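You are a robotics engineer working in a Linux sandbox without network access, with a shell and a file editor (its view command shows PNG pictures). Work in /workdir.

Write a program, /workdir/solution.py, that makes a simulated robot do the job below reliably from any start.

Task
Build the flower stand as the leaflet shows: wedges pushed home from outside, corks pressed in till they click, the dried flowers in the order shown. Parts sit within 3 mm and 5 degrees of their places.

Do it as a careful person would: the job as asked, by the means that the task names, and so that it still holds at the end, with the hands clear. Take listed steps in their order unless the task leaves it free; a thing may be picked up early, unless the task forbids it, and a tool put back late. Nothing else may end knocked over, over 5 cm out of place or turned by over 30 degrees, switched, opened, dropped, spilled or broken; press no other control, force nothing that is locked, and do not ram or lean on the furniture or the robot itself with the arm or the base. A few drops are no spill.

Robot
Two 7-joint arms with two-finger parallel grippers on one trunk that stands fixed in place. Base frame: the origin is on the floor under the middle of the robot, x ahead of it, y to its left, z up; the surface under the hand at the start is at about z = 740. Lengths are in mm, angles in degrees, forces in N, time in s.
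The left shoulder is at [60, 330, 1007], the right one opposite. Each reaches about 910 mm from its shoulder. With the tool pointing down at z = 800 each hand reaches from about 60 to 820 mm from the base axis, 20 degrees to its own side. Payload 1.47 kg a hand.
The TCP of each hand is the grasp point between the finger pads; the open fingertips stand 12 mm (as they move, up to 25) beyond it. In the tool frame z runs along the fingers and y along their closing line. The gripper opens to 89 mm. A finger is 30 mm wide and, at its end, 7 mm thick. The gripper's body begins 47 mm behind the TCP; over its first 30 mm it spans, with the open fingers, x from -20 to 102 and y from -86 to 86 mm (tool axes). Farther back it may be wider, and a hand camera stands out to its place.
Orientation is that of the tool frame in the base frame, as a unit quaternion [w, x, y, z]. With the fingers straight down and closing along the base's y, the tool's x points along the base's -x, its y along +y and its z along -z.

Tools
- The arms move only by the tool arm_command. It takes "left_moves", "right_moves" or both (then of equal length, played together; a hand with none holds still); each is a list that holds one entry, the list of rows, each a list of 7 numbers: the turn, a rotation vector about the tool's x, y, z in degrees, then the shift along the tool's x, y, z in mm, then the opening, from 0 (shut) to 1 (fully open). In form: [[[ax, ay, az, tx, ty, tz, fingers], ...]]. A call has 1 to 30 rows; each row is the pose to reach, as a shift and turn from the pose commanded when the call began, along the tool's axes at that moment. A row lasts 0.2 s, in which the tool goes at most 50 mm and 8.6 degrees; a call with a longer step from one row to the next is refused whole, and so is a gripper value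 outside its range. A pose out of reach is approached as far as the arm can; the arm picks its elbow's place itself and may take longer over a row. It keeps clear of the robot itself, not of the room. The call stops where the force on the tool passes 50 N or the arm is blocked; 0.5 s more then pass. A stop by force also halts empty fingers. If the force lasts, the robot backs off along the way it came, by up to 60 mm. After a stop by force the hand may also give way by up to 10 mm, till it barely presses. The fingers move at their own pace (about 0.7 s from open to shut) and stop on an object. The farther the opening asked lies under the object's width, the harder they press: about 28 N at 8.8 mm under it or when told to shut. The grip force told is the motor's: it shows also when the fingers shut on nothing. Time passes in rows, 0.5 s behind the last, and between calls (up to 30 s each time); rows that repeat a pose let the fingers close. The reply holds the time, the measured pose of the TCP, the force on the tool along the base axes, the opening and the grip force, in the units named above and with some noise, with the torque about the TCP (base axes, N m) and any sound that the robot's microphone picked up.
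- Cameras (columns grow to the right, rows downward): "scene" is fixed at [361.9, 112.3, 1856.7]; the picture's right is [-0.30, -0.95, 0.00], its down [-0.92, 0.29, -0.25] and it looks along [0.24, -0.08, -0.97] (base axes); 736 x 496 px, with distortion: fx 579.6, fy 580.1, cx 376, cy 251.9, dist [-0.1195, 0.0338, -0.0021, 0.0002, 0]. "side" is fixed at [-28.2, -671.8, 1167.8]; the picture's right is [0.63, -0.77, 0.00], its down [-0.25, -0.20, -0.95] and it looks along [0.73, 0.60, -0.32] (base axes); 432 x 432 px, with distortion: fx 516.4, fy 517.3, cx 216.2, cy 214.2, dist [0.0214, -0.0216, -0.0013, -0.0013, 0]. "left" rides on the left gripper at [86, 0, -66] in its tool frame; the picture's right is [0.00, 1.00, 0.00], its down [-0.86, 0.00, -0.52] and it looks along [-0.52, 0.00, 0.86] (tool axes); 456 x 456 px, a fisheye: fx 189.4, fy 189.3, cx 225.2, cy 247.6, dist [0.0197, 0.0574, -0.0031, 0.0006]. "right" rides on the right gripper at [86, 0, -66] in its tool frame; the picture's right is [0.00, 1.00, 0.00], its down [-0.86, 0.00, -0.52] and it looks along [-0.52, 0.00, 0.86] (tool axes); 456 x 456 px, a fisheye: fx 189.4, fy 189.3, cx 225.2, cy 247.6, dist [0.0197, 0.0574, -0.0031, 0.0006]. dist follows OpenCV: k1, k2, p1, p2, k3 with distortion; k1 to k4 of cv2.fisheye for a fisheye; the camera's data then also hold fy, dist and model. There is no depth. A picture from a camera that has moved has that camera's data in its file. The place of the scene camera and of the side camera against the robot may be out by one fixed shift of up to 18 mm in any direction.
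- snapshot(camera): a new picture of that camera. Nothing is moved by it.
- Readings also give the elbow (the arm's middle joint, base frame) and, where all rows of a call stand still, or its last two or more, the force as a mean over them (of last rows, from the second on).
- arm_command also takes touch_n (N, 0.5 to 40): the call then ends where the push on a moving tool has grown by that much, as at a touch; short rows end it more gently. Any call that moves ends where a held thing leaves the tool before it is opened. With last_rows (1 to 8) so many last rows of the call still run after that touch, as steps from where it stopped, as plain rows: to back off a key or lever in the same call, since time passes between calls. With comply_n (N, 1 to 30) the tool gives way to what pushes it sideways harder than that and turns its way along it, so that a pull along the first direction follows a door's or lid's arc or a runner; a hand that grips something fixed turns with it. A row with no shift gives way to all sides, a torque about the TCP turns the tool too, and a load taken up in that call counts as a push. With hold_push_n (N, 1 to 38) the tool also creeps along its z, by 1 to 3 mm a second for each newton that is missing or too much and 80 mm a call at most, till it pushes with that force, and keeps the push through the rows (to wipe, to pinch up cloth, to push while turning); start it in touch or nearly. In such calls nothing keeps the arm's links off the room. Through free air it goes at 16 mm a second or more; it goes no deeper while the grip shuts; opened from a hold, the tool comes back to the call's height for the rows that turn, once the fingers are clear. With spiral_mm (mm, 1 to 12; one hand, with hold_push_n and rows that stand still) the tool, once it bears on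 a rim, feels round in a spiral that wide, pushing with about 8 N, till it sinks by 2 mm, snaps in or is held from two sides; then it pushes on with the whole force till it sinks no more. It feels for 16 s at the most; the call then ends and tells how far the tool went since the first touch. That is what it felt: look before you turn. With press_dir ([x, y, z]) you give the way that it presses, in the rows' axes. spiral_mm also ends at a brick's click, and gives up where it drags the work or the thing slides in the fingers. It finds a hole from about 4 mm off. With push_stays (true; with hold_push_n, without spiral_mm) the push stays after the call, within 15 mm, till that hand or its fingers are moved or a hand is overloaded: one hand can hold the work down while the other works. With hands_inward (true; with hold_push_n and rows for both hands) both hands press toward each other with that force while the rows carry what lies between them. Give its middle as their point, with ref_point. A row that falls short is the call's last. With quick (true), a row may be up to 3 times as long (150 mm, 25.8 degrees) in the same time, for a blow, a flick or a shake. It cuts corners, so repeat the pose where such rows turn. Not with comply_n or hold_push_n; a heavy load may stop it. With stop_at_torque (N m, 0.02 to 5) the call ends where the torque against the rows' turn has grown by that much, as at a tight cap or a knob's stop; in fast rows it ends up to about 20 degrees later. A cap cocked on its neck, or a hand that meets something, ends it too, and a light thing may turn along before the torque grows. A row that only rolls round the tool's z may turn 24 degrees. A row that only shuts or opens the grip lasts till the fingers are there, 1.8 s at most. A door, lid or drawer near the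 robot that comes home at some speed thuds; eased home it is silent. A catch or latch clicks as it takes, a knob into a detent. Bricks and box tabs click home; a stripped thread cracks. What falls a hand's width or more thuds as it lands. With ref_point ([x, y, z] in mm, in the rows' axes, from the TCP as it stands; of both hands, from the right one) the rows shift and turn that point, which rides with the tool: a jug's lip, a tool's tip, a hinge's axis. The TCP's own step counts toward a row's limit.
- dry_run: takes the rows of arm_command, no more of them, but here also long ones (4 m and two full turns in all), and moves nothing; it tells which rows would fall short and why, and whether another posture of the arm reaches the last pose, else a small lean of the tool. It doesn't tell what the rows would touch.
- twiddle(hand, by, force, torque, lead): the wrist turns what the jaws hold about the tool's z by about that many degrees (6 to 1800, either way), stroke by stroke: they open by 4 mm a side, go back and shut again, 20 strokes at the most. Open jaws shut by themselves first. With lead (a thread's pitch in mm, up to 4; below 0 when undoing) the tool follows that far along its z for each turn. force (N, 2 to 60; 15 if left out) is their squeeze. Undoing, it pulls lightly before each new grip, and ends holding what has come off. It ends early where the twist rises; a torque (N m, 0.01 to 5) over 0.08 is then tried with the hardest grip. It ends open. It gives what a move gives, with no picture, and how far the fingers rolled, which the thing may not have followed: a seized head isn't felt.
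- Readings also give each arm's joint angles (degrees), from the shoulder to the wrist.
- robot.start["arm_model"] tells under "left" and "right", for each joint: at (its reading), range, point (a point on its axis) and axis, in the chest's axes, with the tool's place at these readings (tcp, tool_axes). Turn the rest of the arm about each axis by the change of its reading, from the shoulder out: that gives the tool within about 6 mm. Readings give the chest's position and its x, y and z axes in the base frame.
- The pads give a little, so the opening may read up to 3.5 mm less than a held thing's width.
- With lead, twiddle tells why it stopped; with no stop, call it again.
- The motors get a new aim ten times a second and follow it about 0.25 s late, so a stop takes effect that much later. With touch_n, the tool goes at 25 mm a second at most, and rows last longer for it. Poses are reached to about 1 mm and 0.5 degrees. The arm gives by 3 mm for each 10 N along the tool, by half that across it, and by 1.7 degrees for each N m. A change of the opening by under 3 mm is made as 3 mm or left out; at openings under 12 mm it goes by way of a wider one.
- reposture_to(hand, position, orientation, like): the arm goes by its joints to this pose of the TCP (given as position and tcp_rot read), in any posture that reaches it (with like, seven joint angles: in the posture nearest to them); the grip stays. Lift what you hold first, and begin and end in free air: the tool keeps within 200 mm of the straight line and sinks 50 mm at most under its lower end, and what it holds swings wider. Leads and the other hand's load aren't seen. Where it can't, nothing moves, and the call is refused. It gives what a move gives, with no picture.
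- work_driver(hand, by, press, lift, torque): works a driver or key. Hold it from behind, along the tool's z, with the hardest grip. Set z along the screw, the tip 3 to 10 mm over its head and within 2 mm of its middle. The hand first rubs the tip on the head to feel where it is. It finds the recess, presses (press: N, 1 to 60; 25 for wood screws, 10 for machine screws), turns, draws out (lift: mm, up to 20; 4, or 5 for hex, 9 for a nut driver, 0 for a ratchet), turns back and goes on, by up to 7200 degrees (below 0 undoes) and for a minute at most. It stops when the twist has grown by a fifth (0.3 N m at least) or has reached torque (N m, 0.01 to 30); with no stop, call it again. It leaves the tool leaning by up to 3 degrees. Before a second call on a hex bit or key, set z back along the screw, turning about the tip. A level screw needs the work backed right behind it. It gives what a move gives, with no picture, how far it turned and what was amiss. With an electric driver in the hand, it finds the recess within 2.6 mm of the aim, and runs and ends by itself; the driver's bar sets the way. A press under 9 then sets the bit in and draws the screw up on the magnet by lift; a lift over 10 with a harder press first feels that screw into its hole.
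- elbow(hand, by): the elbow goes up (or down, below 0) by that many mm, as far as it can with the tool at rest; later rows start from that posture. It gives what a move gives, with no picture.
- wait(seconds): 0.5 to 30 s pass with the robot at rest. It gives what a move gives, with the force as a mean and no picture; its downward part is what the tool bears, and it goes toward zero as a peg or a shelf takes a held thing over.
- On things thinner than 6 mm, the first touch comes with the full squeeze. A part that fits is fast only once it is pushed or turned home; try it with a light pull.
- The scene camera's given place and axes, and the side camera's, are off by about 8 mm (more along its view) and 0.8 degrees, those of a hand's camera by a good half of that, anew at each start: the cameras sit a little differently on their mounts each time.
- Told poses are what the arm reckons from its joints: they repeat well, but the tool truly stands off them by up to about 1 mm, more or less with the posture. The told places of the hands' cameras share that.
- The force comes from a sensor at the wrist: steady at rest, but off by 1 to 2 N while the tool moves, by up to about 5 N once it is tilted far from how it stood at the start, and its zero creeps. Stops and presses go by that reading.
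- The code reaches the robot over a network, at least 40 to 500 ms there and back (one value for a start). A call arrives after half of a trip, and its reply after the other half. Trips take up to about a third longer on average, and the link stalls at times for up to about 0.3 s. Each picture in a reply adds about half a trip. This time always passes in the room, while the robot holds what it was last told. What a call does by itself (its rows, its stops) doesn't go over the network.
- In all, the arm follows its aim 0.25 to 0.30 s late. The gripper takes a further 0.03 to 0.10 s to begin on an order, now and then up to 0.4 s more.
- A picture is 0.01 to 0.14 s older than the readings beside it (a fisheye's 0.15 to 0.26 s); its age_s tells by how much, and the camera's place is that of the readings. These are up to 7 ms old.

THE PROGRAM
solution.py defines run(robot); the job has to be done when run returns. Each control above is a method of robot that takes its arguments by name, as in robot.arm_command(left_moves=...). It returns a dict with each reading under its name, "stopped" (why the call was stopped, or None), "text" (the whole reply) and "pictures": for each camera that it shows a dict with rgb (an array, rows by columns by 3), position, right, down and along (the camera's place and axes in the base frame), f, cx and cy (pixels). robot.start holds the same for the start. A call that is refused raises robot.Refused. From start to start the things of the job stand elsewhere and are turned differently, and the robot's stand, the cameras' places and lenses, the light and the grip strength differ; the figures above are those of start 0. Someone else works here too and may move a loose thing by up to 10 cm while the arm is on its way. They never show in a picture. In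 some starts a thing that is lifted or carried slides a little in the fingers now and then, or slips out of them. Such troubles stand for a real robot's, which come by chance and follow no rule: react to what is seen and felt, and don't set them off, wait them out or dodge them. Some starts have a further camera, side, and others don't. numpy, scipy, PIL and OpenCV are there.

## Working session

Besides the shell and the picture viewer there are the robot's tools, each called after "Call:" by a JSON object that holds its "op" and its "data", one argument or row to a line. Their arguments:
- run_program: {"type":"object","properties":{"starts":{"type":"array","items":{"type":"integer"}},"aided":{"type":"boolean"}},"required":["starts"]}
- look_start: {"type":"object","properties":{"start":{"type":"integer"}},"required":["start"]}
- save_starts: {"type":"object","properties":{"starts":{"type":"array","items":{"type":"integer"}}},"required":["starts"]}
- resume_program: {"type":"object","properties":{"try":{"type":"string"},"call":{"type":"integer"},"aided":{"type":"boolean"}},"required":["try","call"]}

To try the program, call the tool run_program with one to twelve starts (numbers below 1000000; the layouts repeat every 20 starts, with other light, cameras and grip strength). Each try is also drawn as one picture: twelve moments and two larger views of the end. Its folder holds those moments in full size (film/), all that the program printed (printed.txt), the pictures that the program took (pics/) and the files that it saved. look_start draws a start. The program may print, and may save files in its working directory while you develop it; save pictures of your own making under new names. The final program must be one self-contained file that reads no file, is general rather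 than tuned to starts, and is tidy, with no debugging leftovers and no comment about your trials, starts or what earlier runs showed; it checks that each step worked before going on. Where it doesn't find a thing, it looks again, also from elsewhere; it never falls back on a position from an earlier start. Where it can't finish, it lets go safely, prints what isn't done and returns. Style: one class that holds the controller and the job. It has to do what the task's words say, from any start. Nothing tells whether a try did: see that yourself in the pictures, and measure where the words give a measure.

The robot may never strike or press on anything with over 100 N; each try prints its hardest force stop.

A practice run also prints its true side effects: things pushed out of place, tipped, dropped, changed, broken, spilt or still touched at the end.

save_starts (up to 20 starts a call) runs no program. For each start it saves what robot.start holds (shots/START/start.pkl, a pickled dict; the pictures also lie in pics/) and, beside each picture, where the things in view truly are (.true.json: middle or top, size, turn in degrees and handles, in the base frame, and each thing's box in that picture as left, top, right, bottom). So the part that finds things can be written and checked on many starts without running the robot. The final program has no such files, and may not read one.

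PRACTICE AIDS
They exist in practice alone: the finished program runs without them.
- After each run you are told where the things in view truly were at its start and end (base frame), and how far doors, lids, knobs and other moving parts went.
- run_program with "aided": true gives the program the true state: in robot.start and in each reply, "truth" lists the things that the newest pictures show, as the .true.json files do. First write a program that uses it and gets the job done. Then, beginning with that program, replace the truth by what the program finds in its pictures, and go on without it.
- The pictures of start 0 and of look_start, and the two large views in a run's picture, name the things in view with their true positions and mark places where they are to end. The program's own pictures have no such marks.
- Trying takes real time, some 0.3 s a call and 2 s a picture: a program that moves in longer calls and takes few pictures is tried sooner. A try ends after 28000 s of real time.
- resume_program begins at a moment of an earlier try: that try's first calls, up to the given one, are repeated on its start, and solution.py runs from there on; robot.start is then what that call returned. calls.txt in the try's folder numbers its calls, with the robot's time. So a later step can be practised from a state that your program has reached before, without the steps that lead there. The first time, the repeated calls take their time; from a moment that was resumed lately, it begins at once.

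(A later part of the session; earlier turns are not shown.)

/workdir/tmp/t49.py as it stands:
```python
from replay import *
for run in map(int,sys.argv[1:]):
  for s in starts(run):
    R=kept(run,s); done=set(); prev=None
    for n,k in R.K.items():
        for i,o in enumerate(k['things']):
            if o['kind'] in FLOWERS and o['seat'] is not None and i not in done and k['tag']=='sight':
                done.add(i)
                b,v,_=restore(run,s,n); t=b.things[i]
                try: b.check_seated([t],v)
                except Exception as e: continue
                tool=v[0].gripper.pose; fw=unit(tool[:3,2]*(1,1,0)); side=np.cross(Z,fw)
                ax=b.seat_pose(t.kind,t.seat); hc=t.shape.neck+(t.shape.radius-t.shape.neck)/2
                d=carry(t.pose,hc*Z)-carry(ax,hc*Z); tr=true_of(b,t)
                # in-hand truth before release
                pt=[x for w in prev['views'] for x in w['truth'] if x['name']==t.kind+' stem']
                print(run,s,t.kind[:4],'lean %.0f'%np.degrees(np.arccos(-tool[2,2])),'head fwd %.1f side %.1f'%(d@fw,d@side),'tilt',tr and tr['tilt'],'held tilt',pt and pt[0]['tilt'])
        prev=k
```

```bash
cd /workdir; cat src/55_plan.py
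```

```text
    # ------------------------------------------------------------ planning

    def shoulder(self, hand):
        return self.arms[hand].points[0]

    def reach_costs(self, hand, tools, heights, *ways):
        """The strain of each tool pose and of the poses on the ways from it; infinite where the arm can't do them."""
        costs = np.full(len(tools), np.inf)
        near = np.flatnonzero(norm(tools[:, :3, 3] - 170 * tools[:, :3, 2] - self.shoulder(hand)) < 735)
        if len(near):
            joints, strain = self.postures(hand, tools[near])
            strain += 0.004 * np.abs(joints - self.joints(hand)).sum(1)
            elbow_up = joints[:, 1] < 93
            costs[near] = np.where(elbow_up & (self.arm_room(heights, hand, joints) > 8), strain, np.inf)
            for way in ways:
                fine = costs[near] < np.inf
                near, joints = near[fine], joints[fine]
                if len(near):
                    farther, strain = self.postures(hand, way[near], joints)
                    costs[near] += np.where(self.arm_room(heights, hand, farther) > 8, 0.3 * strain, np.inf)
        return costs

    def hold_costs(self, places, options, maps, away, seated=False):
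        """What it costs to hold a thing, by place, hand, grasp and symmetry; places holds the symmetries of each.

        The hand has to come and go both along its own axis and by the shift away, which is in the thing's frame at
        a seat and else in the base frame.
        """
        shorts = [pose(unit(away) * (grasp.short or 0) * seated) for grasp in options]
        tools = places[:, None] @ np.array([short @ grasp.pose for short, grasp in zip(shorts, options)])[:, None]
        lifted = tools.copy()
        lifted[..., :3, 3] += places[:, None, :, :3, :3] @ away if seated else away
        lean, roll = np.degrees(np.arccos(np.clip(-tools[..., 2, 2], -1, 1))), np.degrees(np.abs(tools[..., 2, 1]))
        room, camera_low = np.full(lean.shape, np.inf), tools[..., 2, :] @ (86, 0, -66 - STAND_OFF, 1) < TABLE + 35
        for k, grasp in enumerate(options):
            cloud = gripper_cloud(grasp.opening, grasp.width, STAND_OFF)
            left = (lean[:, k] < 93) & (roll[:, k] < 25) & (grasp.short is not None or not seated)
            for heights, cost in zip(maps, (13, 8, 3, 1, 0)):
                for poses in (tools, lifted)[:1 + away[:2].any()]:
                    if left.any():
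                        left[left] = self.headroom(heights, poses[:, k][left], cloud) > 0.8
                room[:, k][left] = cost * (0.4 if seated else 1) + grasp.cost / 2
        costs, clear = np.full((2, *room.shape), np.inf), room < np.inf
        tools, lifted = tools[clear], lifted[clear]
        for cost, hand in zip(costs, HANDS):
            cost[clear] = self.reach_costs(hand, tools, maps[-1], lifted, tools @ shift(z=-STAND_OFF))
        noise = self.random.exponential(0.01 + min(self.setbacks, 3), (2, 1, *room.shape[1:]))
        return np.moveaxis(costs + room + (lean / 70) ** 2 + (roll / 7) ** 2 + 7 * camera_low + noise, 0, 1)

    def best_hold(self, places, options, maps):
        """The hand, the grasp and the one of the places that suit best."""
        costs = self.hold_costs(places[None], options, maps, 30 * Z)[0]
        if costs.min() == np.inf:
            raise RuntimeError('no hand gets at it')
        hand, grasp, place = np.unravel_index(costs.argmin(), costs.shape)
        return HANDS[hand], options[grasp], place

    def free_table(self, things, lowest=TABLE):
        """A flat map of how far each point is from these things, the leaflet, and ground under the lowest height."""
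        heights = self.relief(things)[0]
        free = ((lowest <= heights) & (heights <= TABLE)).astype(np.uint8)
        return cv2.distanceTransform(free, cv2.DIST_L2, 5).ravel()

    def parking_places(self, thing, count):
        """Random poses in which the thing may be put down on the bare table, many of them at its front edge."""
        model, random, ways = thing.shape, self.random, STEPS[thing.kind].parked
        if thing.pose[2, 2] < 0.9 and not self.load or self.giving_up:
            ways = [*ways, pose(axes=thing.pose[:3, :3])]
        spots = random.uniform((self.edge + 50, -450, 0), (790, 450, 0), (30 * count, 3))
        if thing.kind in ('wedge', 'sign'):
            spots[::2, 0] = self.edge + random.uniform(30, 44, 15 * count)
        places = motions(spots, np.outer(random.uniform(0, 360, len(spots)), Z))
        places = places @ random.choice(ways, len(spots)) @ pose(-model.middle)
        points = carry_all(places, np.r_[model.corners, random.choice(model.cloud, 50)])
        places[:, 2, 3] += TABLE - points[:, :len(model.corners), 2].min(1)
        room = np.minimum(self.free_table(self.known(thing))[cells(points)], 520 - np.abs(points[..., 1]))
        return places[room.min(1) > 20][:count]

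    @staticmethod
    def variants(thing):
        """The poses in which the thing looks as it does now; the first of a round thing has its y level."""
        spin = heading(thing.pose[2]) if len(thing.shape.symmetries) > 2 else 0
        return thing.pose @ turn(Z, spin) @ thing.shape.symmetries

    def plan(self, thing, parks=0, more=()):
        """The first move on the cheapest way of a thing to a seat, over so many places on the table if that helps.

        It tells the hand and the grasp, which may be one of those more, the thing's pose as it is to be taken, and
        where it goes: to a seat, turned by a symmetry, if its turn has come, or else to a place on the table.
        """
        model, maps, seats = thing.shape, self.relief(self.known(thing)), self.free_seats(thing.kind)
        usual, poses = len(GRASPS[thing.kind]), self.variants(thing)
        options = GRASPS[thing.kind] + ([self.load.grasp] if self.load else list(more))
        if self.load:
            source = np.full((2, len(options), 1), np.inf)
            source[HANDS.index(self.load.hand), -1] = 0
        else:
            source = self.hold_costs(poses[None], options, maps, 60 * Z)[0]
            source[..., 1:] += DETOUR / 2 * (thing.kind == 'sign')
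        goals = np.array([self.seat_pose(thing.kind, seat) @ model.symmetries for seat in seats])
        seating = self.hold_costs(goals, options, maps, STEPS[thing.kind].entry, True)
        due = thing.kind == self.open_step()[0] and not self.giving_up
        totals = [np.where(due, seating + source.min(2)[..., None] + (self.load.handicap if self.load else 0), np.inf)]
        if parks and source.min() < np.inf:
            places = self.parking_places(thing, parks)[:, None] @ model.symmetries[::1 + len(poses) // 12]
            parking = self.hold_costs(places, options, maps, 60 * Z)
            own = parking[:, :, :usual].min(3).reshape(len(places), -1)
            if thing.kind in FLOWERS:
                parking = self.hold_costs(shift(z=8) @ places, options, maps, 60 * Z)
            onward = DETOUR + (own + seating[:, :, :usual].min((0, 3)).ravel()).min(1)
            onward = np.minimum(onward, DETOUR + (own + (own + onward[:, None]).min(0)).min(1))
            onward = onward if due and not more else np.minimum(onward, 60)
            totals.append(parking + source.min(2)[..., None] + onward[:, None, None, None])
        total = min(totals, key=np.min)
        place, hand, grasp, symmetry = np.unravel_index(total.argmin(), total.shape)
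        move = Record(cost=total.min(), thing=thing, hand=HANDS[hand], grasp=options[grasp], seat=None,
                      pose=poses[source[hand, grasp].argmin()])
        if total is totals[0]:
            move.seat, move.symmetry = seats[place], model.symmetries[symmetry]
        else:
            move.place = places[place, symmetry]
        return move

    def loose_grasps(self, thing):
        """Random grasps from above that get some hold of the thing as it lies: enough to take it to a freer place.

        The fingers shut only a little past its width, for a thing that turns between them may jam against others.
        """
        random, count = self.random, 9000 // min(len(thing.shape.symmetries), 8)
        points = carry(thing.pose, random.permutation(thing.shape.cloud)[:600])
        lines = [heading(axis) for other in (thing, *self.of_kind('parts tray')) if other.pose is not None
                 for axis in other.pose[:3, :3].T if abs(axis[2]) < 0.6]
        yaws = random.choice(lines, count) + 7.5 * random.integers(48, size=count) * (random.random(count) < 0.8)
        leans = random.choice((0, 0, 6, 12, 20, 30, 45), count) * random.choice((-1, 1), count)
        tips = (motions(random.choice(points, count), np.outer(yaws + 90 * random.integers(4, size=count), Z))
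                @ motions(random.uniform((-14, 0, -10), (14, 0, -2), (count, 3)), np.outer(180 - leans, Y)))
        tips[:, 2, 3] = np.maximum(tips[:, 2, 3], max(TABLE, points[:, 2].min()) + 1.3 + 16 * np.abs(tips[:, 2, 0]))
        found = []
        for tip in tips:
            local = (points - tip[:3, 3]) @ tip[:3, :3]
            between = local[(np.abs(local[:, 0]) < 17) & (local[:, 2] < 0.5)]
            if len(between) < 10 or local[:, 2].min() < -42:
                continue
            ends = between[:, 1].min(), between[:, 1].max()
            on_pads = between[(np.abs(between[:, 0]) < 11) & (between[:, 2] < -2.5)]
            patches = [on_pads[np.abs(on_pads[:, 1] - end) < 0.6] for end in ends]
            if all(map(len, patches)):
                a, b = (patch.mean(0) for patch in patches)
                width, askew = 2 * round((ends[1] - ends[0]) / 2), norm((a - b) * (1, 0, 1)) / norm(a - b)
                lever = norm(carry(tip, (a + b) / 2) - self.middle(thing))
                if 4 < width < 70 and askew < 0.5:
                    grip = inverse(self.variants(thing)[0]) @ tip @ shift(0, sum(ends) / 2, -fingertip(width))
                    shut = (width - 5) * (width > 12)
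                    found.append(Record(pose=grip, width=width, least=2, opening=width + 8, shut=shut, short=None,
                                        cost=8 * askew + (lever / 25) ** 2 - 14 / max(a[2], b[2])))
        return found

    def way_out(self, thing, *waiting):
        """A move that takes the thing out of a tight spot, or one that first takes away what is in the way of that."""
        near = [(norm((self.middle(other) - self.middle(thing))[:2]), other)
                for other in self.known(thing, *waiting, *self.stand()) if other.kind in STEPS]
        near = [other for distance, other in sorted(near, key=lambda pair: pair[0]) if distance < 220]
        loose = leaning_grasps(thing.shape) if thing.kind in FLOWERS else self.loose_grasps(thing)
        options, costs = GRASPS[thing.kind] + loose, []
        for count in range(len(near) + 1):
            maps = self.relief(self.known(thing, *near[:count]))
            costs.append(self.hold_costs(self.variants(thing)[None], options, maps, 60 * Z).min((0, 1, 3)))
            if costs[-1].min() < 9:
                break
        count = np.argmin(np.min(costs, 1) + 4 * np.sqrt(np.arange(len(costs))))
        self.log('way out', thing.kind, len(options), np.min(costs, 1).round(1), [other.kind for other in near[:count]])  #DBG
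        if count:
            return self.way_out(near[count - 1], thing, *waiting)
        return self.plan(thing, 150, [options[k] for k in np.argsort(costs[0])[:12]])

    def vantages(self, hands, point, count, leans=(0, 25), backs=(55, 80, 115, 160, 210, 240)):
        """A hand and poses of its tool from which it sees the point closely and from different sides."""
        rows = np.array([(yaw, lean, back) for yaw in range(0, 360, 20) for lean in leans for back in backs])
        tools = np.array([tool_pose(point, yaw, lean) @ shift(-20, 0, -back) for yaw, lean, back in rows])
        rays = carry_all(tools, np.array([[86, 0, -66]]))[:, 0] - point
        heights, cloud = self.relief(self.obstacles())[-1], gripper_cloud(WIDEST, 0)
        clear = self.headroom(np.maximum(heights, self.safe_height() - 20), tools, cloud) > 20
        hidden = self.depth(point, unit(rays), self.obstacles(), 2.0) < norm(rays)
        choices = []
        for hand in hands:
            costs = rows[:, 2] / 25 + 6 * hidden + self.reach_costs(hand, tools, heights)
            costs = np.where(clear, costs + self.random.random(len(rows)), np.inf)
            joints = self.postures(hand, tools)[0]
            chosen, total = [], 0
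            for _ in range(count):
                chosen, total = chosen + [costs.argmin()], total + costs.min()
                costs = costs + np.interp(unit(rays) @ unit(rays[chosen[-1]]), (0.6, 0.96, 1), (0, 9, 24))
            chosen.sort(key=lambda k: joints[k, 6] * -np.sign(self.joints(hand)[6]))
            choices.append((total, hand, tools[chosen]))
        total, hand, tools = min(choices, key=lambda choice: choice[0])
        if total == np.inf:
            raise RuntimeError('no camera gets a view')
        self.openings[hand] = WIDEST
        return hand, tools

    def site_costs(self, sites, free, shunned):
        """How unhandy it is to build with the plinth at each of the poses; it should keep off the shunned things."""
        parts, rails = (min(HANDS, key=lambda hand: norm(self.shoulder(hand) - self.middle(self.of_kind(kind)[0])))
                        if self.of_kind(kind)[0].pose is not None else side
                        for kind, side in (('parts tray', 'right'), ('dark rail', 'left')))
        row = carry_all(sites, np.array([(x, ROW_Y, 0) for x in (-135, 0, 135)]))
        reaches = np.c_[norm((row - self.shoulder(parts))[..., :2]) - 640,
                        norm((row[:, 1] - self.shoulder(rails))[:, :2]) - 650]
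        facing = dot(sites[:, :2, 1], unit((row[:, 1] - self.shoulder(parts) * (1, 0.5, 0))[:, :2]))
        tall = self.free_table([thing for thing in self.known(*self.stand()) if thing.kind in FLOWERS], 0)
        return (((np.maximum(reaches, 0) / 30) ** 2).sum(1) + 8 * (1 - facing)
                + (np.maximum(0, 170 - self.free_table(shunned, 0)[cells(row)].min(1)) / 20) ** 2 * bool(shunned)
                + (np.maximum(0, 130 - tall[cells(row)].min(1)) / 30) ** 2
                + (np.maximum(0, 45 - free[cells(carry_all(sites, self.plinth.shape.corners))].min(1)) / 18) ** 2)

    def drag_ways(self, shunned):
        """Clear ways on which the plinth can slide to a handier place, the best first."""
        shares, start = np.linspace(0, 1, 19)[:, None], self.plinth.pose
        free, outline = self.free_table(self.known(*self.stand())), surface([block(244, 100, 0, 0)], 12)
        outline = outline[(np.abs(outline[:, :2]) > (121, 49)).any(1)].astype(np.float32)
        begin = np.array([*start[:2, 3], heading(start[:, 0])])
        ends = self.random.uniform((self.edge + 60, -220, begin[2] - 215), (720, 220, begin[2] + 215), (20000, 3))
        costs = self.site_costs(self.planar(ends), free, shunned) + np.abs(ends - begin) @ (0.002, 0.002, 0.003)
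        fits = free[cells(carry_all(self.planar(ends), outline))].min(1) > 10
        useful = np.flatnonzero(fits & (costs < self.site_costs(start[None], free, shunned)[0] - 1))
        ends = np.repeat(ends[useful[np.argsort(costs[useful])][:1500]], 4, 0)
        bends = self.random.normal(size=ends.shape) * (35, 35, 20) * (np.arange(len(ends)) % 4)[:, None]
        ways = (1 - shares) * begin + shares * ends[:, None] + 2 * shares * (1 - shares) * bends[:, None]
        ways = self.planar(ways.reshape(-1, 3)).reshape(-1, len(shares), 4, 4)
        room = np.reshape([free[cells(carry_all(way, outline))].min(1) for way in ways.astype(np.float32)],
                          (-1, len(shares)))
        return ways[(room >= np.minimum(8, room[:, :1] - 0.5 + 40 * shares.T)).all(1)]

    def plan_drag(self, posts, shunned):
        """A hand, one of the posts, a grasp of it and the plinth's way to a handier place; None if there is none."""
        ways, heights, holds = self.drag_ways(shunned), self.relief(self.known(*self.stand()))[-1], []
        for post in posts:
            around = self.relief([thing for thing in self.stand() if thing is not post])[1]
            for grasp in DRAGS:
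                grip = STEPS['post'].seats[post.seat] @ grasp.pose
                cloud = gripper_cloud(grasp.opening, grasp.width, STAND_OFF)
                if self.headroom(around, [self.plinth.pose @ grip], cloud)[0] > 0.8:
                    holds.append(Record(post=post, grasp=grasp, grip=grip, cloud=cloud))
        for way in ways[np.unique(np.geomspace(1, len(ways), 25).astype(int)) - 1] if len(ways) and holds else []:
            tools, choices = np.array([way[::3] @ hold.grip for hold in holds]), []
            for hand in HANDS:
                joints, strain = self.postures(hand, tools.reshape(-1, 4, 4))
                leaps = np.abs(np.diff(joints.reshape(len(holds), -1, 7), axis=1)).max((1, 2))
                strain = np.where(leaps < 80, strain.reshape(len(holds), -1).max(1), np.inf)
                choices += [Record(cost=cost + hold.grasp.cost, hand=hand, way=way, **vars(hold))
                            for cost, hold, poses in zip(strain, holds, tools)
                            if cost < 10 and self.headroom(heights, poses, hold.cloud).min() > 5]
            if choices:
                return min(choices, key=lambda choice: choice.cost)
        return None

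    @staticmethod
    def planar(rows):
        """Poses on the table from rows of x, y and yaw."""
        return motions(np.c_[rows[:, :2], np.full(len(rows), TABLE)], np.outer(rows[:, 2], Z))
```

```bash
cd /workdir; cat src/60_job.py
```

```text
    # ------------------------------------------------------------ taking and putting

    def close_on(self, hand, grasp, goal, floor=0.0):
        """Goes from the stand-off to a grasp and shuts the fingers; returns whether they hold that width.

        Fingertips that would end just above the floor of a thin thing feel for it first.
        """
        if self.feel(hand, 3, goal @ shift(z=-40), goal) < 2.5 or self.feel(hand, 4, goal) < 2.5:
            gap = carry(self.tool(hand), oblong(30, grasp.width, fingertip(grasp.width)))[:, 2].min() - floor
            if 0.5 < gap < 4:
                self.go(hand, moved(self.tool(hand), -gap * Z), pace=1, touch_n=2)
            self.grip(hand, grasp.shut)
            if max(grasp.least, grasp.shut + 1) < self.width(hand) < grasp.width + 3:
                return True
        self.let_go(hand, grasp.opening)
        return False

    def let_go(self, hand, opening):
        self.load, self.openings[hand], tool = None, opening, self.tool(hand)
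        self.go(hand, tool, tool, tool @ shift(z=-STAND_OFF), pace=16)

    def comes_free(self, hand, grasp, force, torque):
        """Lifts what the fingers hold a little; returns whether just a part hangs on them, or else lets go of it.

        The force and torque are those of the empty hand. It first gives way to the twist of a part that is jammed.
        """
        tool, twist = self.tool(hand), (self.torque(hand) - torque)[2]
        eased = [about(tool[:3, 3], turn(Z, 7 * np.sign(twist))) @ tool] * bool(abs(twist) > 0.3)
        self.go(hand, *eased, moved([tool, *eased][-1], 5 * Z), pace=2.6)
        self.log('lifted', (self.force(hand) - force).round(1), (self.torque(hand) - torque).round(2), 'twist %.2f' % twist)  #DBG
        if (force - self.force(hand))[2] < 3 and norm(self.torque(hand) - torque) < 0.35:
            return True
        self.go(hand, moved(self.tool(hand), -4.5 * Z), pace=2.6)
        self.let_go(hand, grasp.opening)
        return False

    def pick(self, move):
        thing, hand, grasp = move.thing, move.hand, move.grasp
        thing.pose, self.openings[hand] = move.pose, grasp.opening
        self.confirm(thing, self.look_from(hand, thing.pose @ grasp.pose @ shift(z=-STAND_OFF)))
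        goal, floor = thing.pose @ grasp.pose, self.relief(self.known(thing))[0].ravel()[cells(self.middle(thing))]
        thin = thing.kind in ('wedge', 'sign', *FLOWERS) and abs(thing.pose[2, 2]) < 0.5
        empty = self.force(hand), self.torque(hand)
        held = self.close_on(hand, grasp, goal, floor * thin)
        taken = grasp.pose @ pose((inverse(goal) @ self.tool(hand))[:3, 3] * (1, 0, 1))
        if not (held and self.comes_free(hand, grasp, *empty)):
            thing.misses += 1
            self.lose(thing)
            raise RuntimeError(f'the fingers did not get the {thing.kind}')
        self.load = Record(thing=thing, hand=hand, grasp=Record(**{**vars(grasp), 'pose': taken}), taken=taken,
                           handicap=0, missed=False)
        thing.home, thing.misses = False, 0
        self.go(hand, moved(self.tool(hand), 40 * Z), pace=12)
        if grasp.shut:
            self.grip(hand, 0)

    def park(self, move):
        """Puts the load down on the table, to be taken in another way."""
        thing, hand, grasp = self.load.thing, self.load.hand, self.load.grasp
        goal = move.place @ grasp.pose
        self.travel(hand, moved(goal, 25 * Z))
        self.feel(hand, 3, moved(goal, -5 * Z))
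        self.let_go(hand, grasp.opening)
        self.lose(thing)

    def aim(self, move, short, aside=0.0):
        """The tool's pose with the load so far short of its seat."""
        return self.seat_pose(move.thing.kind, move.seat, short) @ shift(y=aside) @ move.symmetry @ self.load.grasp.pose

    def stand_in_view(self, hand, tool):
        """How many of the stand's edge samples the camera would see with the loaded tool at this pose."""
        lens = self.robot.start['pictures'][hand]
        view = Record(pose=tool @ self.mounts[hand], lens=lens, rgb=lens['rgb'],
                      gripper=Record(pose=tool, shape=gripper_shape(round(self.width(hand)))))
        return sum(self.visible_edges(view, thing, self.known(thing, self.load.thing)).trust.sum()
                   for thing in self.stand())

    def sight_from_beside(self, hand):
        """Holds the load to one side, and if need be higher or farther back, for the camera to see the stand."""
        tool, heights = self.tool(hand), self.relief(self.obstacles())[-1]
        shifts = np.array([side * tool[:3, 1] + away for away in (0, 90 * Z, -90 * tool[:3, 2]) for side in (-60, 60)])
        ways = np.array([[moved(tool, share * by) for share in (0.3, 0.5, 0.75, 1)] for by in shifts])
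        costs = self.reach_costs(hand, ways[:, -1], heights) + norm(shifts) / 8
        costs += [max(0, 130 - self.stand_in_view(hand, way[-1])) / 6 for way in ways]
        costs[[self.headroom(heights, way, self.bulk(hand)).min() < 3 for way in ways]] = np.inf
        self.log('beside', costs.round(1), [round(self.stand_in_view(hand, way[-1])) for way in ways])  #DBG
        if costs.min() < np.inf:
            self.follow(hand, ways[costs.argmin(), -1])
        self.sight([self.look(hand)])
        self.follow(hand, tool)

    def line_up(self, move):
        """Looks and corrects till the load hangs before its seat."""
        hand, start = move.hand, norm(STEPS[move.thing.kind].entry)
        for _ in range(4):
            if 'rail' in move.thing.kind or not self.sight([self.look(hand)]):
                self.sight_from_beside(hand)
            if apart(self.tool(hand), self.aim(move, start)) < 2.5:
                return
            if apart(self.tool(hand), self.aim(move, start)) > 12:
                raise RuntimeError('the stand or the load has moved')
            self.go(hand, self.aim(move, start))

    def lower_in(self, move, attempt, aside):
        """Lowers the load into its seat; returns whether it went in, or else lifts it off the rim.

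        A rail that lands on one post swings in the fingers under a light push, so it is first dipped a little only.
        """
        hand, kind, short = move.hand, move.thing.kind, move.grasp.short
        start, across = norm(STEPS[kind].entry), unit(np.cross(self.tool(hand)[:3, 1], Z))
        aside = aside @ (across, np.cross(Z, across))
        over, dipped, goal = (moved(self.aim(move, height), aside) for height in (start - 7, start - 16, short or -3))
        self.go(hand, over, pace=5)
        unloaded, left, enough = self.force(hand)[2], np.inf, {'tube': 15, 'sign': 7.5 - short}.get(kind, 7.5)
        if 'rail' not in kind or self.feel(hand, 4, dipped) < 2.5 and self.force(hand)[2] < unloaded + 1.3:
            left = self.feel(hand, 3 if kind in FLOWERS else 5, goal)
            if left > 6 and kind not in FLOWERS:
                left = self.feel(hand, 7, goal)
            if left > enough and attempt % 2 and kind in ('post', 'sign'):
                self.push_down(hand, 7, spiral_mm=3)
                self.go(hand, moved(self.tool(hand), 3.5 * Z))
                left = self.tool(hand)[2, 3] - goal[2, 3]
        self.log('lowered', move.thing.kind, 'left %.1f' % left, aside.round(1))  #DBG
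        no_tube = kind == 'cork' and left < 1.2
        if left < enough and not no_tube:
            return True
        self.go(hand, moved(self.tool(hand), (over[2, 3] + 7 - self.tool(hand)[2, 3]) * Z), pace=15)
        if no_tube:
            self.lose(self.holder(kind, move.seat))
            raise RuntimeError('there is no tube under the cork')
        return False

    def stands_out(self, wedge, seat):
        """How far a wedge is from being home."""
        return (inverse(self.seat_pose('wedge', seat)) @ wedge.pose)[0, 3]

    def slide_in(self, move, aside):
        """Slides a wedge into its post; returns whether it went in, or else draws it back.

        Its tip first feels for the top of the rail. The stand yields before a wedge that misses, so it is the camera
        that tells.
        """
        hand, load, way = move.hand, self.load, self.seat_pose('wedge', move.seat)[:3, 0]
        over = self.aim(move, 28, aside[0])
        self.go(hand, moved(self.tool(hand), 5 * Z), moved(over, 5 * Z), pace=5)
        if self.go(hand, moved(over, -8 * Z), pace=1.5, touch_n=2.5) > 1.5:
            load.taken = load.grasp.pose = shift(z=(self.tool(hand) - over)[2, 3] + 2) @ load.grasp.pose
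        rise = (self.aim(move, 28, aside[0]) - over)[2, 3]  #DBG
        before, goal = (moved(self.aim(move, short, aside[0]), aside[1] * Z) for short in (28, move.grasp.short))
        self.go(hand, before, pace=5)
        self.feel(hand, 5, moved(before, -way), goal)
        self.sight([self.look(hand)], *[moved(self.plinth.pose, -pushed * way) for pushed in range(4, 30, 4)])
        out = self.stands_out(move.thing, move.seat)
        self.log('wedge out %.1f rise %.1f' % (out, rise), aside)  #DBG
        if out > 9.5:
            self.go(hand, moved(self.tool(hand), (38 - out) * (way + Z / 16)), pace=10)
        return out <= 9.5

    def seat(self, move):
        """Puts the load in its seat, lets go of it and makes sure that it stays there."""
        thing, hand = move.thing, move.hand
        self.travel(hand, self.aim(move, norm(STEPS[thing.kind].entry)))
        for attempt, aside in enumerate(STEPS[thing.kind].asides):
            self.line_up(move)
            if self.slide_in(move, aside) if thing.kind == 'wedge' else self.lower_in(move, attempt, aside):
                break
            self.load.missed = True
        else:
            self.load.handicap += 30
            raise RuntimeError(f'the {thing.kind} does not go in')
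        self.load, thing.seat, thing.clear = None, move.seat, False
        thing.short = self.stands_out(thing, move.seat) if thing.kind == 'wedge' else 0
        self.let_go(hand, 2 * thing.shape.corners[:, 0].max() + 5 if thing.kind in FLOWERS else move.grasp.opening)
        self.check_seated([thing], [self.look(hand)])

    # ------------------------------------------------------------ the steps

    def drag(self, posts, *shunned):
        """Slides the plinth, by one of the posts in it, to where both hands can work on it, if there is a way."""
        plan = self.plan_drag(posts, shunned)
        if not plan:
            return
        hand, post, grasp, grip, way = plan.hand, plan.post, plan.grasp, plan.grip, plan.way
        self.log('drag', hand, way[0][:2, 3].round(), round(heading(way[0][:, 0])), way[-1][:2, 3].round(), round(heading(way[-1][:, 0])), 'cost %.1f %.1f' % (plan.cost, grasp.cost))  #DBG
        self.openings[hand] = grasp.opening
        self.rest(other_hand(hand))
        self.sight([self.look_from(hand, self.plinth.pose @ grip @ shift(z=-STAND_OFF))])
        if apart(self.plinth.pose, way[0]) > 5:
            raise RuntimeError('the stand has moved')
        if not self.close_on(hand, grasp, self.plinth.pose @ grip):
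            self.lose(post)
            raise RuntimeError('the fingers missed the post')
        start = self.tool(hand)
        self.go(hand, *[moved(place @ grip, (start - place @ grip)[2, 3] * Z) for place in way[1:]], pace=25)
        for thing in self.stand():
            thing.pose = self.tool(hand) @ inverse(start) @ thing.pose
        self.let_go(hand, grasp.opening)
        self.check_seated([post], [self.look(hand)])

    def choose_site(self, post):
        self.drag([post])
        post.home = True

    def work_on(self, thing, options, *left_out):
        """Brings a hand over a seated part; returns it with its grasp and the pose at which it does its work."""
        symmetries = thing.shape.symmetries
        hand, grasp, k = self.best_hold(self.seat_pose(thing.kind, thing.seat) @ symmetries, options,
                                        self.relief(self.known(thing, *left_out)))
        self.openings[hand], grip = grasp.opening, symmetries[k] @ grasp.pose
        goal = self.seat_pose(thing.kind, thing.seat) @ grip
        self.check_seated([thing], [self.look_from(hand, goal @ shift(z=-40))])
        if apart(goal, self.seat_pose(thing.kind, thing.seat) @ grip) > 12:
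            raise RuntimeError('the stand has moved')
        return hand, grasp, self.seat_pose(thing.kind, thing.seat) @ grip

    def pinch(self, wedge):
        """Pushes a wedge home, with one finger on its head and the other behind the post.

        That may jolt the other wedge loose, which therefore gets a second push.
        """
        hand, grasp, goal = self.work_on(wedge, PINCHES, self.holder('wedge', wedge.seat))
        if wedge.short > 3 or self.stands_out(wedge, wedge.seat) > 3:
            for other in self.of_kind('wedge'):
                if other.home:
                    other.short, other.home = 2.5, False
        self.log('pinch out %.1f' % self.stands_out(wedge, wedge.seat))  #DBG
        if self.feel(hand, 4, goal @ shift(z=-25), goal) < 2.5:
            self.grip(hand, 0)
            for _ in range(3):
                if self.width(hand) > 31.5:
                    self.grip(hand, self.width(hand) + 6)
                    self.grip(hand, 0)
        width = self.width(hand)
        self.let_go(hand, grasp.opening)
        self.log('pinched', width)  #DBG
        if width < 27:
            self.lose(wedge)
        if not 27 <= width < 31.5:
            raise RuntimeError('the wedge is not home')
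        wedge.short, wedge.home = 0, True
        self.check_seated([wedge], [self.look(hand)])

    def behind_posts_taken(self):
        return any(tube.seat is not None for tube in self.of_kind('tube'))

    def nudge(self, wedge):
        """Pushes a wedge in with the edge of one finger, where it stands too far out to pinch or tubes are in the way.

        The push goes so far that the stand yields; the last look at the stand tells whether it has worked.
        """
        hand, grasp, beside = self.work_on(wedge, NUDGES)
        down = self.feel(hand, 4, beside) < 2.5
        if down:
            self.feel(hand, 5, moved(beside, -(NUDGE + 2.5) * self.seat_pose('wedge', wedge.seat)[:3, 0]))
            self.go(hand, blend(self.tool(hand), beside, 0.4), pace=8)
        self.let_go(hand, grasp.opening)
        if not down:
            raise RuntimeError('the finger did not get beside the wedge')
        wedge.short, wedge.home = (0, True) if self.behind_posts_taken() else (3, False)
        self.jolted = [other for other in self.jolted if other is not wedge]

    def press(self, cork):
        """Presses a cork in, ever harder, till it clicks, and aims against the way in which the push bends the arm.

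        The snap jolts the wedges, so each is down for up to two nudges at the end.
        """
        hand, _, goal = self.work_on(cork, PRESSES)
        self.clicked, self.jolted, last = False, 2 * self.of_kind('wedge'), 0
        if self.feel(hand, 3, moved(goal, 15 * Z), moved(goal, -4 * Z)) < 8:
            inward = unit((self.shoulder(hand) - goal[:3, 3]) * (1, 1, 0))
            for force in (16, 27, 38):
                if not self.clicked:
                    self.push_down(hand, force, 0.15 * (force - last) * inward)
                    last = force
            if not self.clicked:
                self.go(hand, moved(self.tool(hand), -6 * Z), moved(self.tool(hand), -6 * Z), pace=1)
        self.go(hand, moved(self.tool(hand), 0.5 * last * Z), moved(self.tool(hand), (30 + 0.5 * last) * Z), pace=10)
        self.log('pressed', last, self.clicked)  #DBG
        if not self.clicked:
            raise RuntimeError('the cork did not click')
        cork.home = True

    def fetch(self, things):
        """Brings one of these parts to a seat, or a stage nearer to it, or out of the way."""
        if any(map(self.doubt, things)):
            return
        for parks in (0, 250):
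            move = min((self.plan(thing, parks) for thing in things), key=lambda move: move.cost + 8 * move.pose[2, 2])
            if move.cost < DETOUR + 4:
                break
        if not self.load and (move.cost > 3 * DETOUR or move.thing.misses > 1):
            other = min(map(self.way_out, things), key=lambda move: move.cost)
            move = other if other.cost < np.inf else move
            if self.doubt(move.thing):
                return
        self.log('PLAN', move.thing.kind, move.hand, 'seat', move.seat, 'cost %.1f' % move.cost, 'grasp', [g is move.grasp for g in GRASPS[move.thing.kind] + [move.grasp]].index(True), 'loose' * (move.grasp.least == 2), self.middle(move.thing).round(), 'park %s' % move.place[:3, 3].round() if move.seat is None else '')  #DBG
        if move.cost == np.inf:
            for thing in things:
                thing.clear = False
            if not self.load:
                self.drag([post for post in self.of_kind('post') if post.seat is not None], move.thing)
            raise RuntimeError(f'no way was found to move the {move.thing.kind}')
        if not self.load:
            self.pick(move)
        (self.park if move.seat is None else self.seat)(move)

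    def doubt(self, thing):
        """Has a thing looked at closely, with its like beside it, unless it is upright and not tiny; tells if so."""
        plain = thing.kind != 'wedge' and thing.pose[2, 2] > 0.99 and (thing.level or thing.kind in FLOWERS)
        if self.load or thing.clear or plain:
            return False
        place = self.middle(thing)
        for other in self.known(*self.stand()):
            if other.kind == thing.kind and norm(self.middle(other) - place) < 40:
                self.lose(other)
        return True

    def sight_wedge(self, wedge, views):
        """Finds how far a seated wedge stands out, by fitting it to the views from several depths."""
        fits = []
        for short in (0, 5, 10, 15):
            wedge.pose = self.seat_pose('wedge', wedge.seat, short)
            free = freedom([wedge], wedge.pose, *STEPS['wedge'].slack)
            edges = self.agreement(self.fit([wedge], views, [free], FINE_STAGES, self.known(wedge)), [wedge])
            fits.append((edges + 0.3 * self.fill(wedge, views) - 0.1 * (short > 0), self.stands_out(wedge, wedge.seat)))
        wedge.short = max(0, max(fits)[1])

    def check_stand(self):
        """Looks at the whole stand from two sides, and makes sure that every part is in its place."""
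        hand, tools = self.vantages(HANDS, carry(self.plinth.pose, (0, -15, 90)), 2, (25, 45), (115, 160, 210))
        views, wedges = [self.look_from(hand, tool) for tool in tools], self.of_kind('wedge')
        self.sight(views)
        for wedge in wedges:
            self.sight_wedge(wedge, views)
        self.check_seated(self.stand()[1:], views)
        self.log('wedges', np.round([(wedge.short, self.stands_out(wedge, wedge.seat), getattr(wedge, 'seen', 0)) for wedge in wedges], 1).tolist())  #DBG
        self.jolted = [wedge for wedge in wedges if wedge.short > 2]
        if self.jolted:
            raise RuntimeError('a wedge is not home')

    def clutter(self):
        """The loose parts that lie on the plinth or lean on it."""
        to_plinth = inverse(self.plinth.pose)
        return [thing for thing in self.known(*self.stand()) if thing.kind in STEPS
                and (np.abs(carry(to_plinth @ thing.pose, thing.shape.cloud)[:, :2]) < (120, 48)).all(1).any()]

    def open_step(self):
        """The kind of part that the leaflet asks for next, and the seated part of it that isn't yet home."""
        for kind in STEPS:
            loose = [thing for thing in self.of_kind(kind) if thing.seat is not None and not thing.home
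                     and kind in ('post', 'wedge', 'cork')]
            if loose or self.free_seats(kind):
                return kind, (loose or [None])[0]
        return None, None

    def next_step(self):
        """Does what is next to do; returns whether the stand is done."""
        lost = [thing for thing in self.things if thing.pose is None and thing.last is not None]
        kind, loose = self.open_step()
        due = [thing for thing in self.known(*self.stand()) if thing.kind == kind]
        if self.load:
            self.fetch([self.load.thing])
        elif self.plinth.pose is None or any(thing.kind in FLAT_THINGS for thing in lost):
            self.survey()
        elif lost:
            self.inspect(lost[0])
        elif kind and not (loose or due):
            self.survey()
        elif self.clutter():
            self.fetch(self.clutter())
        elif loose:
            push = self.nudge if self.behind_posts_taken() or loose.short > 10.5 else self.pinch
            {'post': self.choose_site, 'wedge': push, 'cork': self.press}[kind](loose)
        elif kind:
            self.fetch(due)
        elif self.jolted:
            self.nudge(self.jolted.pop())
        else:
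            self.check_stand()
            return True
        return False

    def withdraw(self):
        """Puts down what a hand still holds, and takes both hands clear."""
        for hand in HANDS * 2:
            try:
                if self.load:
                    move = self.plan(self.load.thing, 250)
                    self.park(move) if move.cost < np.inf else self.set_down()
                self.rest(hand)
            except Exception as trouble:
                print('While withdrawing:', trouble)

    def set_down(self):
        hand = self.load.hand
        self.feel(hand, 3, moved(self.tool(hand), (TABLE - self.tool(hand)[2, 3]) * Z))
        self.let_go(hand, self.load.grasp.opening)

    def build(self):
        done, trouble = False, 'too many steps'
        for _ in range(150):
            try:
                done = self.next_step()
            except Exception as setback:
                self.setbacks, trouble = self.setbacks + 1, setback
                self.log('SETBACK', setback, *[] if type(setback) is RuntimeError else ['CRASH', __import__('traceback').format_exc()])  #DBG
                if self.load:
                    self.load.handicap += 6
            if done or self.setbacks > 25:
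                break
        self.setbacks, self.giving_up = 0, True
        self.withdraw()
        if done:
            print('The flower stand is built.')
        else:
            left = [kind for kind in STEPS if self.free_seats(kind) or kind == self.open_step()[0]]
            print(f'Not done: {", ".join(left) or "the last check"} ({trouble}).')
```

```bash
cd /workdir; cat replay.py; cat m2.sh; cat py; ./py tmp/t49.py 16 20 2>&1 | tail -100
```

```text
"""rebuilds the builder's state at a kept moment of a real run"""
import sys,os,pickle,glob,re,types,json,copy,functools
os.environ['OMP_NUM_THREADS']=os.environ['OPENBLAS_NUM_THREADS']='1'
sys.path.insert(0,'/workdir')
import numpy as np,cv2,build
cv2.setNumThreads(1)
np.set_printoptions(suppress=True,linewidth=200,precision=2)
S=types.ModuleType('S'); src=build.build(); open('/workdir/tmp/sol.py','w').write(src); exec(compile(src,'/workdir/tmp/sol.py','exec'),S.__dict__)
globals().update({k:v for k,v in vars(S).items() if not k.startswith('_')})
from cam import tile,grid
from dev import overlay
NAMES={'plinth': 'stand plinth', 'post': 'stepped post', 'tube': 'glass tube', 'sign': 'slate sign', **{f: f + ' stem' for f in FLOWERS}}
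@functools.lru_cache(None)
def kept(run,s):
    d=f'/workdir/runs/{run:03d}_start{s}'; f=open(d+'/kept.pkl','rb'); K={}
    while True:
        try: k=pickle.load(f); K[k['n']]=k
        except Exception: break
    calls=[int(m) for m in re.findall(r'#(\d+) look',open(d+'/log.txt').read())]
    pics=sorted([p for p in glob.glob(d+'/pics/*.png') if not os.path.basename(p).startswith('000')],key=lambda p:int(os.path.basename(p).split('_')[0]))
    return Record(dir=d,K=K,pics=dict(zip(calls,pics)),n=(len(calls),len(pics)))
def starts(run): return sorted(int(d.split('start')[1]) for d in glob.glob(f'/workdir/runs/{run:03d}_start*'))
@functools.lru_cache(None)
def start0(l): return pickle.load(open(f'/workdir/shots/{l}/start.pkl','rb'))
class Quiet(StandBuilder):
    verbose=False
    def log(s,*a):
        s.lines.append(' '.join(map(str,a)))
        if s.verbose: print(*a)
    def keep(s,tag,views,**k): s.truth=[t for v in views for t in v.truth]
def restore(run,s,n,cls=Quiet):
    R=kept(run,s); k=R.K[n]; b=cls(Record(start=start0(s%20))); b.lines=[]
    b.mounts,b.whites=dict(k['mounts']),dict(k['whites']); b.breadth=list(k.get('breadth') or [y for t in k['things'] if t['pose'] is not None for y in carry(t['pose'],SHAPES[t['kind']].corners)[:,1]]); views=[]; b.edge=k.get('edge') or (452. if s%20 in (2,10,17) else 400.)
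    for v in k['views']:
        p=R.pics[v['call']] if v['call'] else f"{R.dir}/pics/000_{v['hand']}.png"; h=v['hand']
        b.state={h+'_position':v['tool'][:3,3],h+'_tcp_rot':np.roll(Rotation.from_matrix(v['tool'][:3,:3]).as_quat(),1),h+'_grip_width':v['width']}
        w=b.take_view(h,dict(v['lens'],rgb=cv2.imread(p)[...,::-1].copy())); w.truth=v['truth']; w.call=v['call']; views.append(w)
    b.state=k['state']; b.openings=dict(k['openings'])
    for t,o in zip(b.things,k['things']): vars(t).update(copy.deepcopy(o))
    if k['load']:
        l=k['load']; b.load=Record(**{'handicap':0,**l,'thing':b.things[l['thing']],'grasp':Record(**l['grasp'])})
    b.truth=[t for v in views for t in v.truth]
    return b,views,k
def centre(t): c=t.shape.corners; return carry(t.pose,(c.min(0)+c.max(0))/2)
def true_of(b,t):
    T=[x for x in b.truth if x['name']==NAMES.get(t.kind,t.kind)]
    return min(T,key=lambda x:norm(centre(t)-x['centre'])) if T else None
def show(b,v,things=None,at=None,r=110,size=456,plain=False):
    things=b.known() if things is None else things
    E=[] if plain else [b.visible_edges(v,t,b.known(t)) for t in things]; E=[e for e in E if len(e.chosen)]
    for e in E: b.measure_edges(e,1.5,e.thing.kind=='tube')
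    return overlay(b,v,E,size/456,None if at is None else (b.project(v,np.asarray(at,float)),r),size)
def save(ims,cols=3,name='o'):
    h=max(i.shape[0] for i in ims); w=max(i.shape[1] for i in ims); rows=(len(ims)+cols-1)//cols; o=np.zeros((rows*h,min(cols,len(ims))*w,3),np.uint8)
    for k,i in enumerate(ims): o[k//cols*h:k//cols*h+i.shape[0],k%cols*w:k%cols*w+i.shape[1]]=i
    cv2.imwrite(f'/workdir/tmp/{name}.png',o)
def label(im,t): cv2.putText(im,str(t),(4,16),0,.5,(0,0,0),3); cv2.putText(im,str(t),(4,16),0,.5,(255,255,255),1); return im
def logstate(run,s,t):
    """joints and widths of both hands as last logged before time t"""
    out={}
    for l in open(f'/workdir/runs/{run:03d}_start{s}/log.txt'):
        m=re.match(r'\s*([\d.]+)\s+#(\d+) ([lr]) (\w+).*?J \[([^\]]*)\].* w ([\d.]+)',l)
        if m and float(m[1])<=t: out[HANDS[m[3]=='r']]=(np.array(m[5].split(),float),float(m[6]))
    return out
def put(b,h,q,w):
    T=b.tool_poses(h,q[None])[0]; b.state=dict(b.state,**{h+'_position':T[:3,3],h+'_tcp_rot':np.roll(Rotation.from_matrix(T[:3,:3]).as_quat(),1),h+'_grip_width':w,h+'_joint angles':q})
#!/bin/bash
# m2.sh "options" starts...
o=$1; shift; a=(); b=(); i=0; for x in "$@"; do if ((i%2)); then b+=($x); else a+=($x); fi; ((i++)); done
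python3 mock.py $o "${a[@]}" > tmp/o1.txt 2>&1 &
sleep 1; python3 mock.py $o "${b[@]}" > tmp/o2.txt 2>&1; wait; cat tmp/o1.txt tmp/o2.txt
#!/bin/bash
PYTHONPATH=/workdir:$PYTHONPATH exec python3 "$@"
16 141 lave lean 75 head fwd -1.3 side 3.2 tilt 4 held tilt 0
16 141 bill lean 75 head fwd 6.4 side 1.5 tilt 6 held tilt 0
16 141 glob lean 75 head fwd 7.5 side 0.9 tilt 5 held tilt 1
16 141 bunn lean 75 head fwd 6.1 side -0.1 tilt 5 held tilt 1
16 143 lave lean 75 head fwd -0.3 side 1.9 tilt 2 held tilt 1
16 143 bill lean 75 head fwd 5.3 side 0.6 tilt 5 held tilt 0
16 143 glob lean 75 head fwd 7.0 side -0.9 tilt 5 held tilt 0
16 143 bunn lean 75 head fwd 3.1 side -3.1 tilt 5 held tilt 1
16 145 lave lean 75 head fwd -0.3 side -1.2 tilt 1 held tilt 1
16 145 bill lean 90 head fwd -1.3 side 3.9 tilt 4 held tilt 0
16 145 glob lean 75 head fwd 1.0 side -0.5 tilt 4 held tilt 0
16 145 bunn lean 90 head fwd 0.3 side 3.6 tilt 4 held tilt 1
16 148 lave lean 75 head fwd 0.1 side 2.6 tilt 2 held tilt 1
16 148 bill lean 75 head fwd 2.1 side -3.1 tilt 2 held tilt 0
16 148 glob lean 75 head fwd 6.7 side -2.5 tilt 6 held tilt 0
16 148 bunn lean 75 head fwd 3.5 side -1.2 tilt 5 held tilt 0
16 149 lave lean 75 head fwd -1.4 side 1.2 tilt 3 held tilt 1
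16 149 bill lean 75 head fwd 3.5 side 3.8 tilt 3 held tilt 0
16 149 glob lean 90 head fwd 1.0 side 2.4 tilt 3 held tilt 1
16 149 bunn lean 90 head fwd 2.7 side -2.7 tilt 4 held tilt 1
16 150 lave lean 75 head fwd -2.5 side -4.1 tilt 5 held tilt 1
16 150 bill lean 75 head fwd 5.9 side -0.9 tilt 5 held tilt 1
16 150 glob lean 76 head fwd 4.2 side 1.0 tilt 5 held tilt 0
16 150 bunn lean 75 head fwd -2.1 side -1.3 tilt 6 held tilt 0
16 151 lave lean 90 head fwd -2.5 side 2.5 tilt 2 held tilt 1
16 151 bill lean 75 head fwd 6.1 side 2.8 tilt 5 held tilt 1
16 151 glob lean 74 head fwd 6.7 side 2.2 tilt 5 held tilt 1
16 151 bunn lean 75 head fwd 1.3 side -3.0 tilt 5 held tilt 0
16 152 lave lean 90 head fwd 0.9 side -0.1 tilt 2 held tilt 0
16 152 bill lean 75 head fwd 8.0 side -1.2 tilt 5 held tilt 3
16 152 glob lean 75 head fwd 8.6 side -1.0 tilt 6 held tilt 0
16 152 bunn lean 75 head fwd 6.8 side 0.7 tilt 3 held tilt 1
16 153 lave lean 90 head fwd -3.7 side -2.6 tilt 2 held tilt 0
16 153 bill lean 75 head fwd 6.4 side 1.4 tilt 6 held tilt 0
16 153 glob lean 75 head fwd 5.5 side -1.2 tilt 5 held tilt 1
16 153 bunn lean 75 head fwd 5.4 side 2.5 tilt 6 held tilt 1
16 154 lave lean 90 head fwd 0.3 side 2.2 tilt 2 held tilt 1
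16 154 bill lean 75 head fwd 5.4 side 2.2 tilt 5 held tilt 2
16 154 glob lean 75 head fwd 7.1 side 2.6 tilt 5 held tilt 1
16 154 bunn lean 75 head fwd -5.0 side -3.6 tilt 5 held tilt 1
16 160 lave lean 90 head fwd 3.5 side 3.3 tilt 2 held tilt 0
16 160 bill lean 75 head fwd 5.7 side -0.5 tilt 5 held tilt 0
16 160 glob lean 75 head fwd 8.6 side 0.8 tilt 6 held tilt 0
16 160 bunn lean 75 head fwd 3.9 side -1.1 tilt 4 held tilt 0
20 162 lave lean 90 head fwd 4.4 side 1.4 tilt 1 held tilt 0
20 162 bill lean 75 head fwd 6.2 side -1.5 tilt 6 held tilt 0
20 162 glob lean 75 head fwd 6.7 side 0.7 tilt 5 held tilt 0
20 162 bunn lean 75 head fwd 3.7 side 0.2 tilt 3 held tilt 1
20 164 lave lean 75 head fwd -2.2 side -2.2 tilt 1 held tilt 0
20 164 bill lean 75 head fwd 4.8 side 1.2 tilt 3 held tilt 1
20 164 glob lean 75 head fwd 7.6 side -0.5 tilt 5 held tilt 1
20 164 bunn lean 75 head fwd 3.6 side -1.5 tilt 3 held tilt 0
20 165 lave lean 75 head fwd 0.2 side 2.5 tilt 2 held tilt 1
20 165 bill lean 75 head fwd 1.8 side 3.0 tilt 4 held tilt 1
20 165 glob lean 75 head fwd 1.4 side -0.7 tilt 5 held tilt 1
20 165 bunn lean 90 head fwd 2.4 side 0.2 tilt 2 held tilt 0
20 166 lave lean 90 head fwd -5.8 side 2.5 tilt 3 held tilt 0
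20 166 bill lean 75 head fwd 4.5 side 0.3 tilt 2 held tilt 1
20 166 glob lean 90 head fwd -3.4 side 2.2 tilt 3 held tilt 0
20 166 bunn lean 90 head fwd 2.4 side 1.2 tilt 2 held tilt 0
20 167 lave lean 75 head fwd 3.0 side -2.2 tilt 5 held tilt 1
20 167 bill lean 75 head fwd 5.4 side -1.1 tilt 5 held tilt 0
20 167 glob lean 75 head fwd 6.4 side -2.0 tilt 5 held tilt 0
20 167 bunn lean 75 head fwd 4.4 side -0.8 tilt 5 held tilt 1
20 172 lave lean 75 head fwd -1.1 side -2.5 tilt 1 held tilt 1
20 172 bill lean 75 head fwd 4.9 side -2.8 tilt 6 held tilt 1
20 172 glob lean 75 head fwd 4.1 side 1.7 tilt 5 held tilt 1
20 172 bunn lean 75 head fwd 3.7 side 0.1 tilt 5 held tilt 1
20 175 lave lean 75 head fwd 2.3 side -0.6 tilt 1 held tilt 0
20 176 lave lean 75 head fwd 0.8 side 1.3 tilt 1 held tilt 0
20 176 bill lean 75 head fwd -2.6 side -0.8 tilt 5 held tilt 0
20 176 glob lean 75 head fwd 3.7 side -0.4 tilt 3 held tilt 1
20 176 bunn lean 75 head fwd -2.7 side 2.7 tilt 3 held tilt 0
20 177 lave lean 90 head fwd 4.9 side 0.9 tilt 2 held tilt 1
20 177 bill lean 75 head fwd 1.1 side -2.5 tilt 1 held tilt 0
20 177 glob lean 75 head fwd 3.1 side 2.3 tilt 2 held tilt 0
20 177 bunn lean 75 head fwd -2.5 side -2.1 tilt 3 held tilt 1
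20 178 lave lean 90 head fwd 2.3 side -3.1 tilt 2 held tilt 1
20 178 bill lean 75 head fwd 5.1 side -2.2 tilt 5 held tilt 0
20 178 glob lean 75 head fwd 2.1 side 0.6 tilt 5 held tilt 1
20 178 bunn lean 75 head fwd 6.5 side -0.7 tilt 6 held tilt 1
20 179 lave lean 75 head fwd 1.4 side -2.6 tilt 3 held tilt 0
20 179 bill lean 75 head fwd 3.9 side -3.9 tilt 5 held tilt 1
20 179 glob lean 75 head fwd 7.7 side 1.1 tilt 5 held tilt 0
20 179 bunn lean 75 head fwd 1.4 side 2.5 tilt 3 held tilt 0
```

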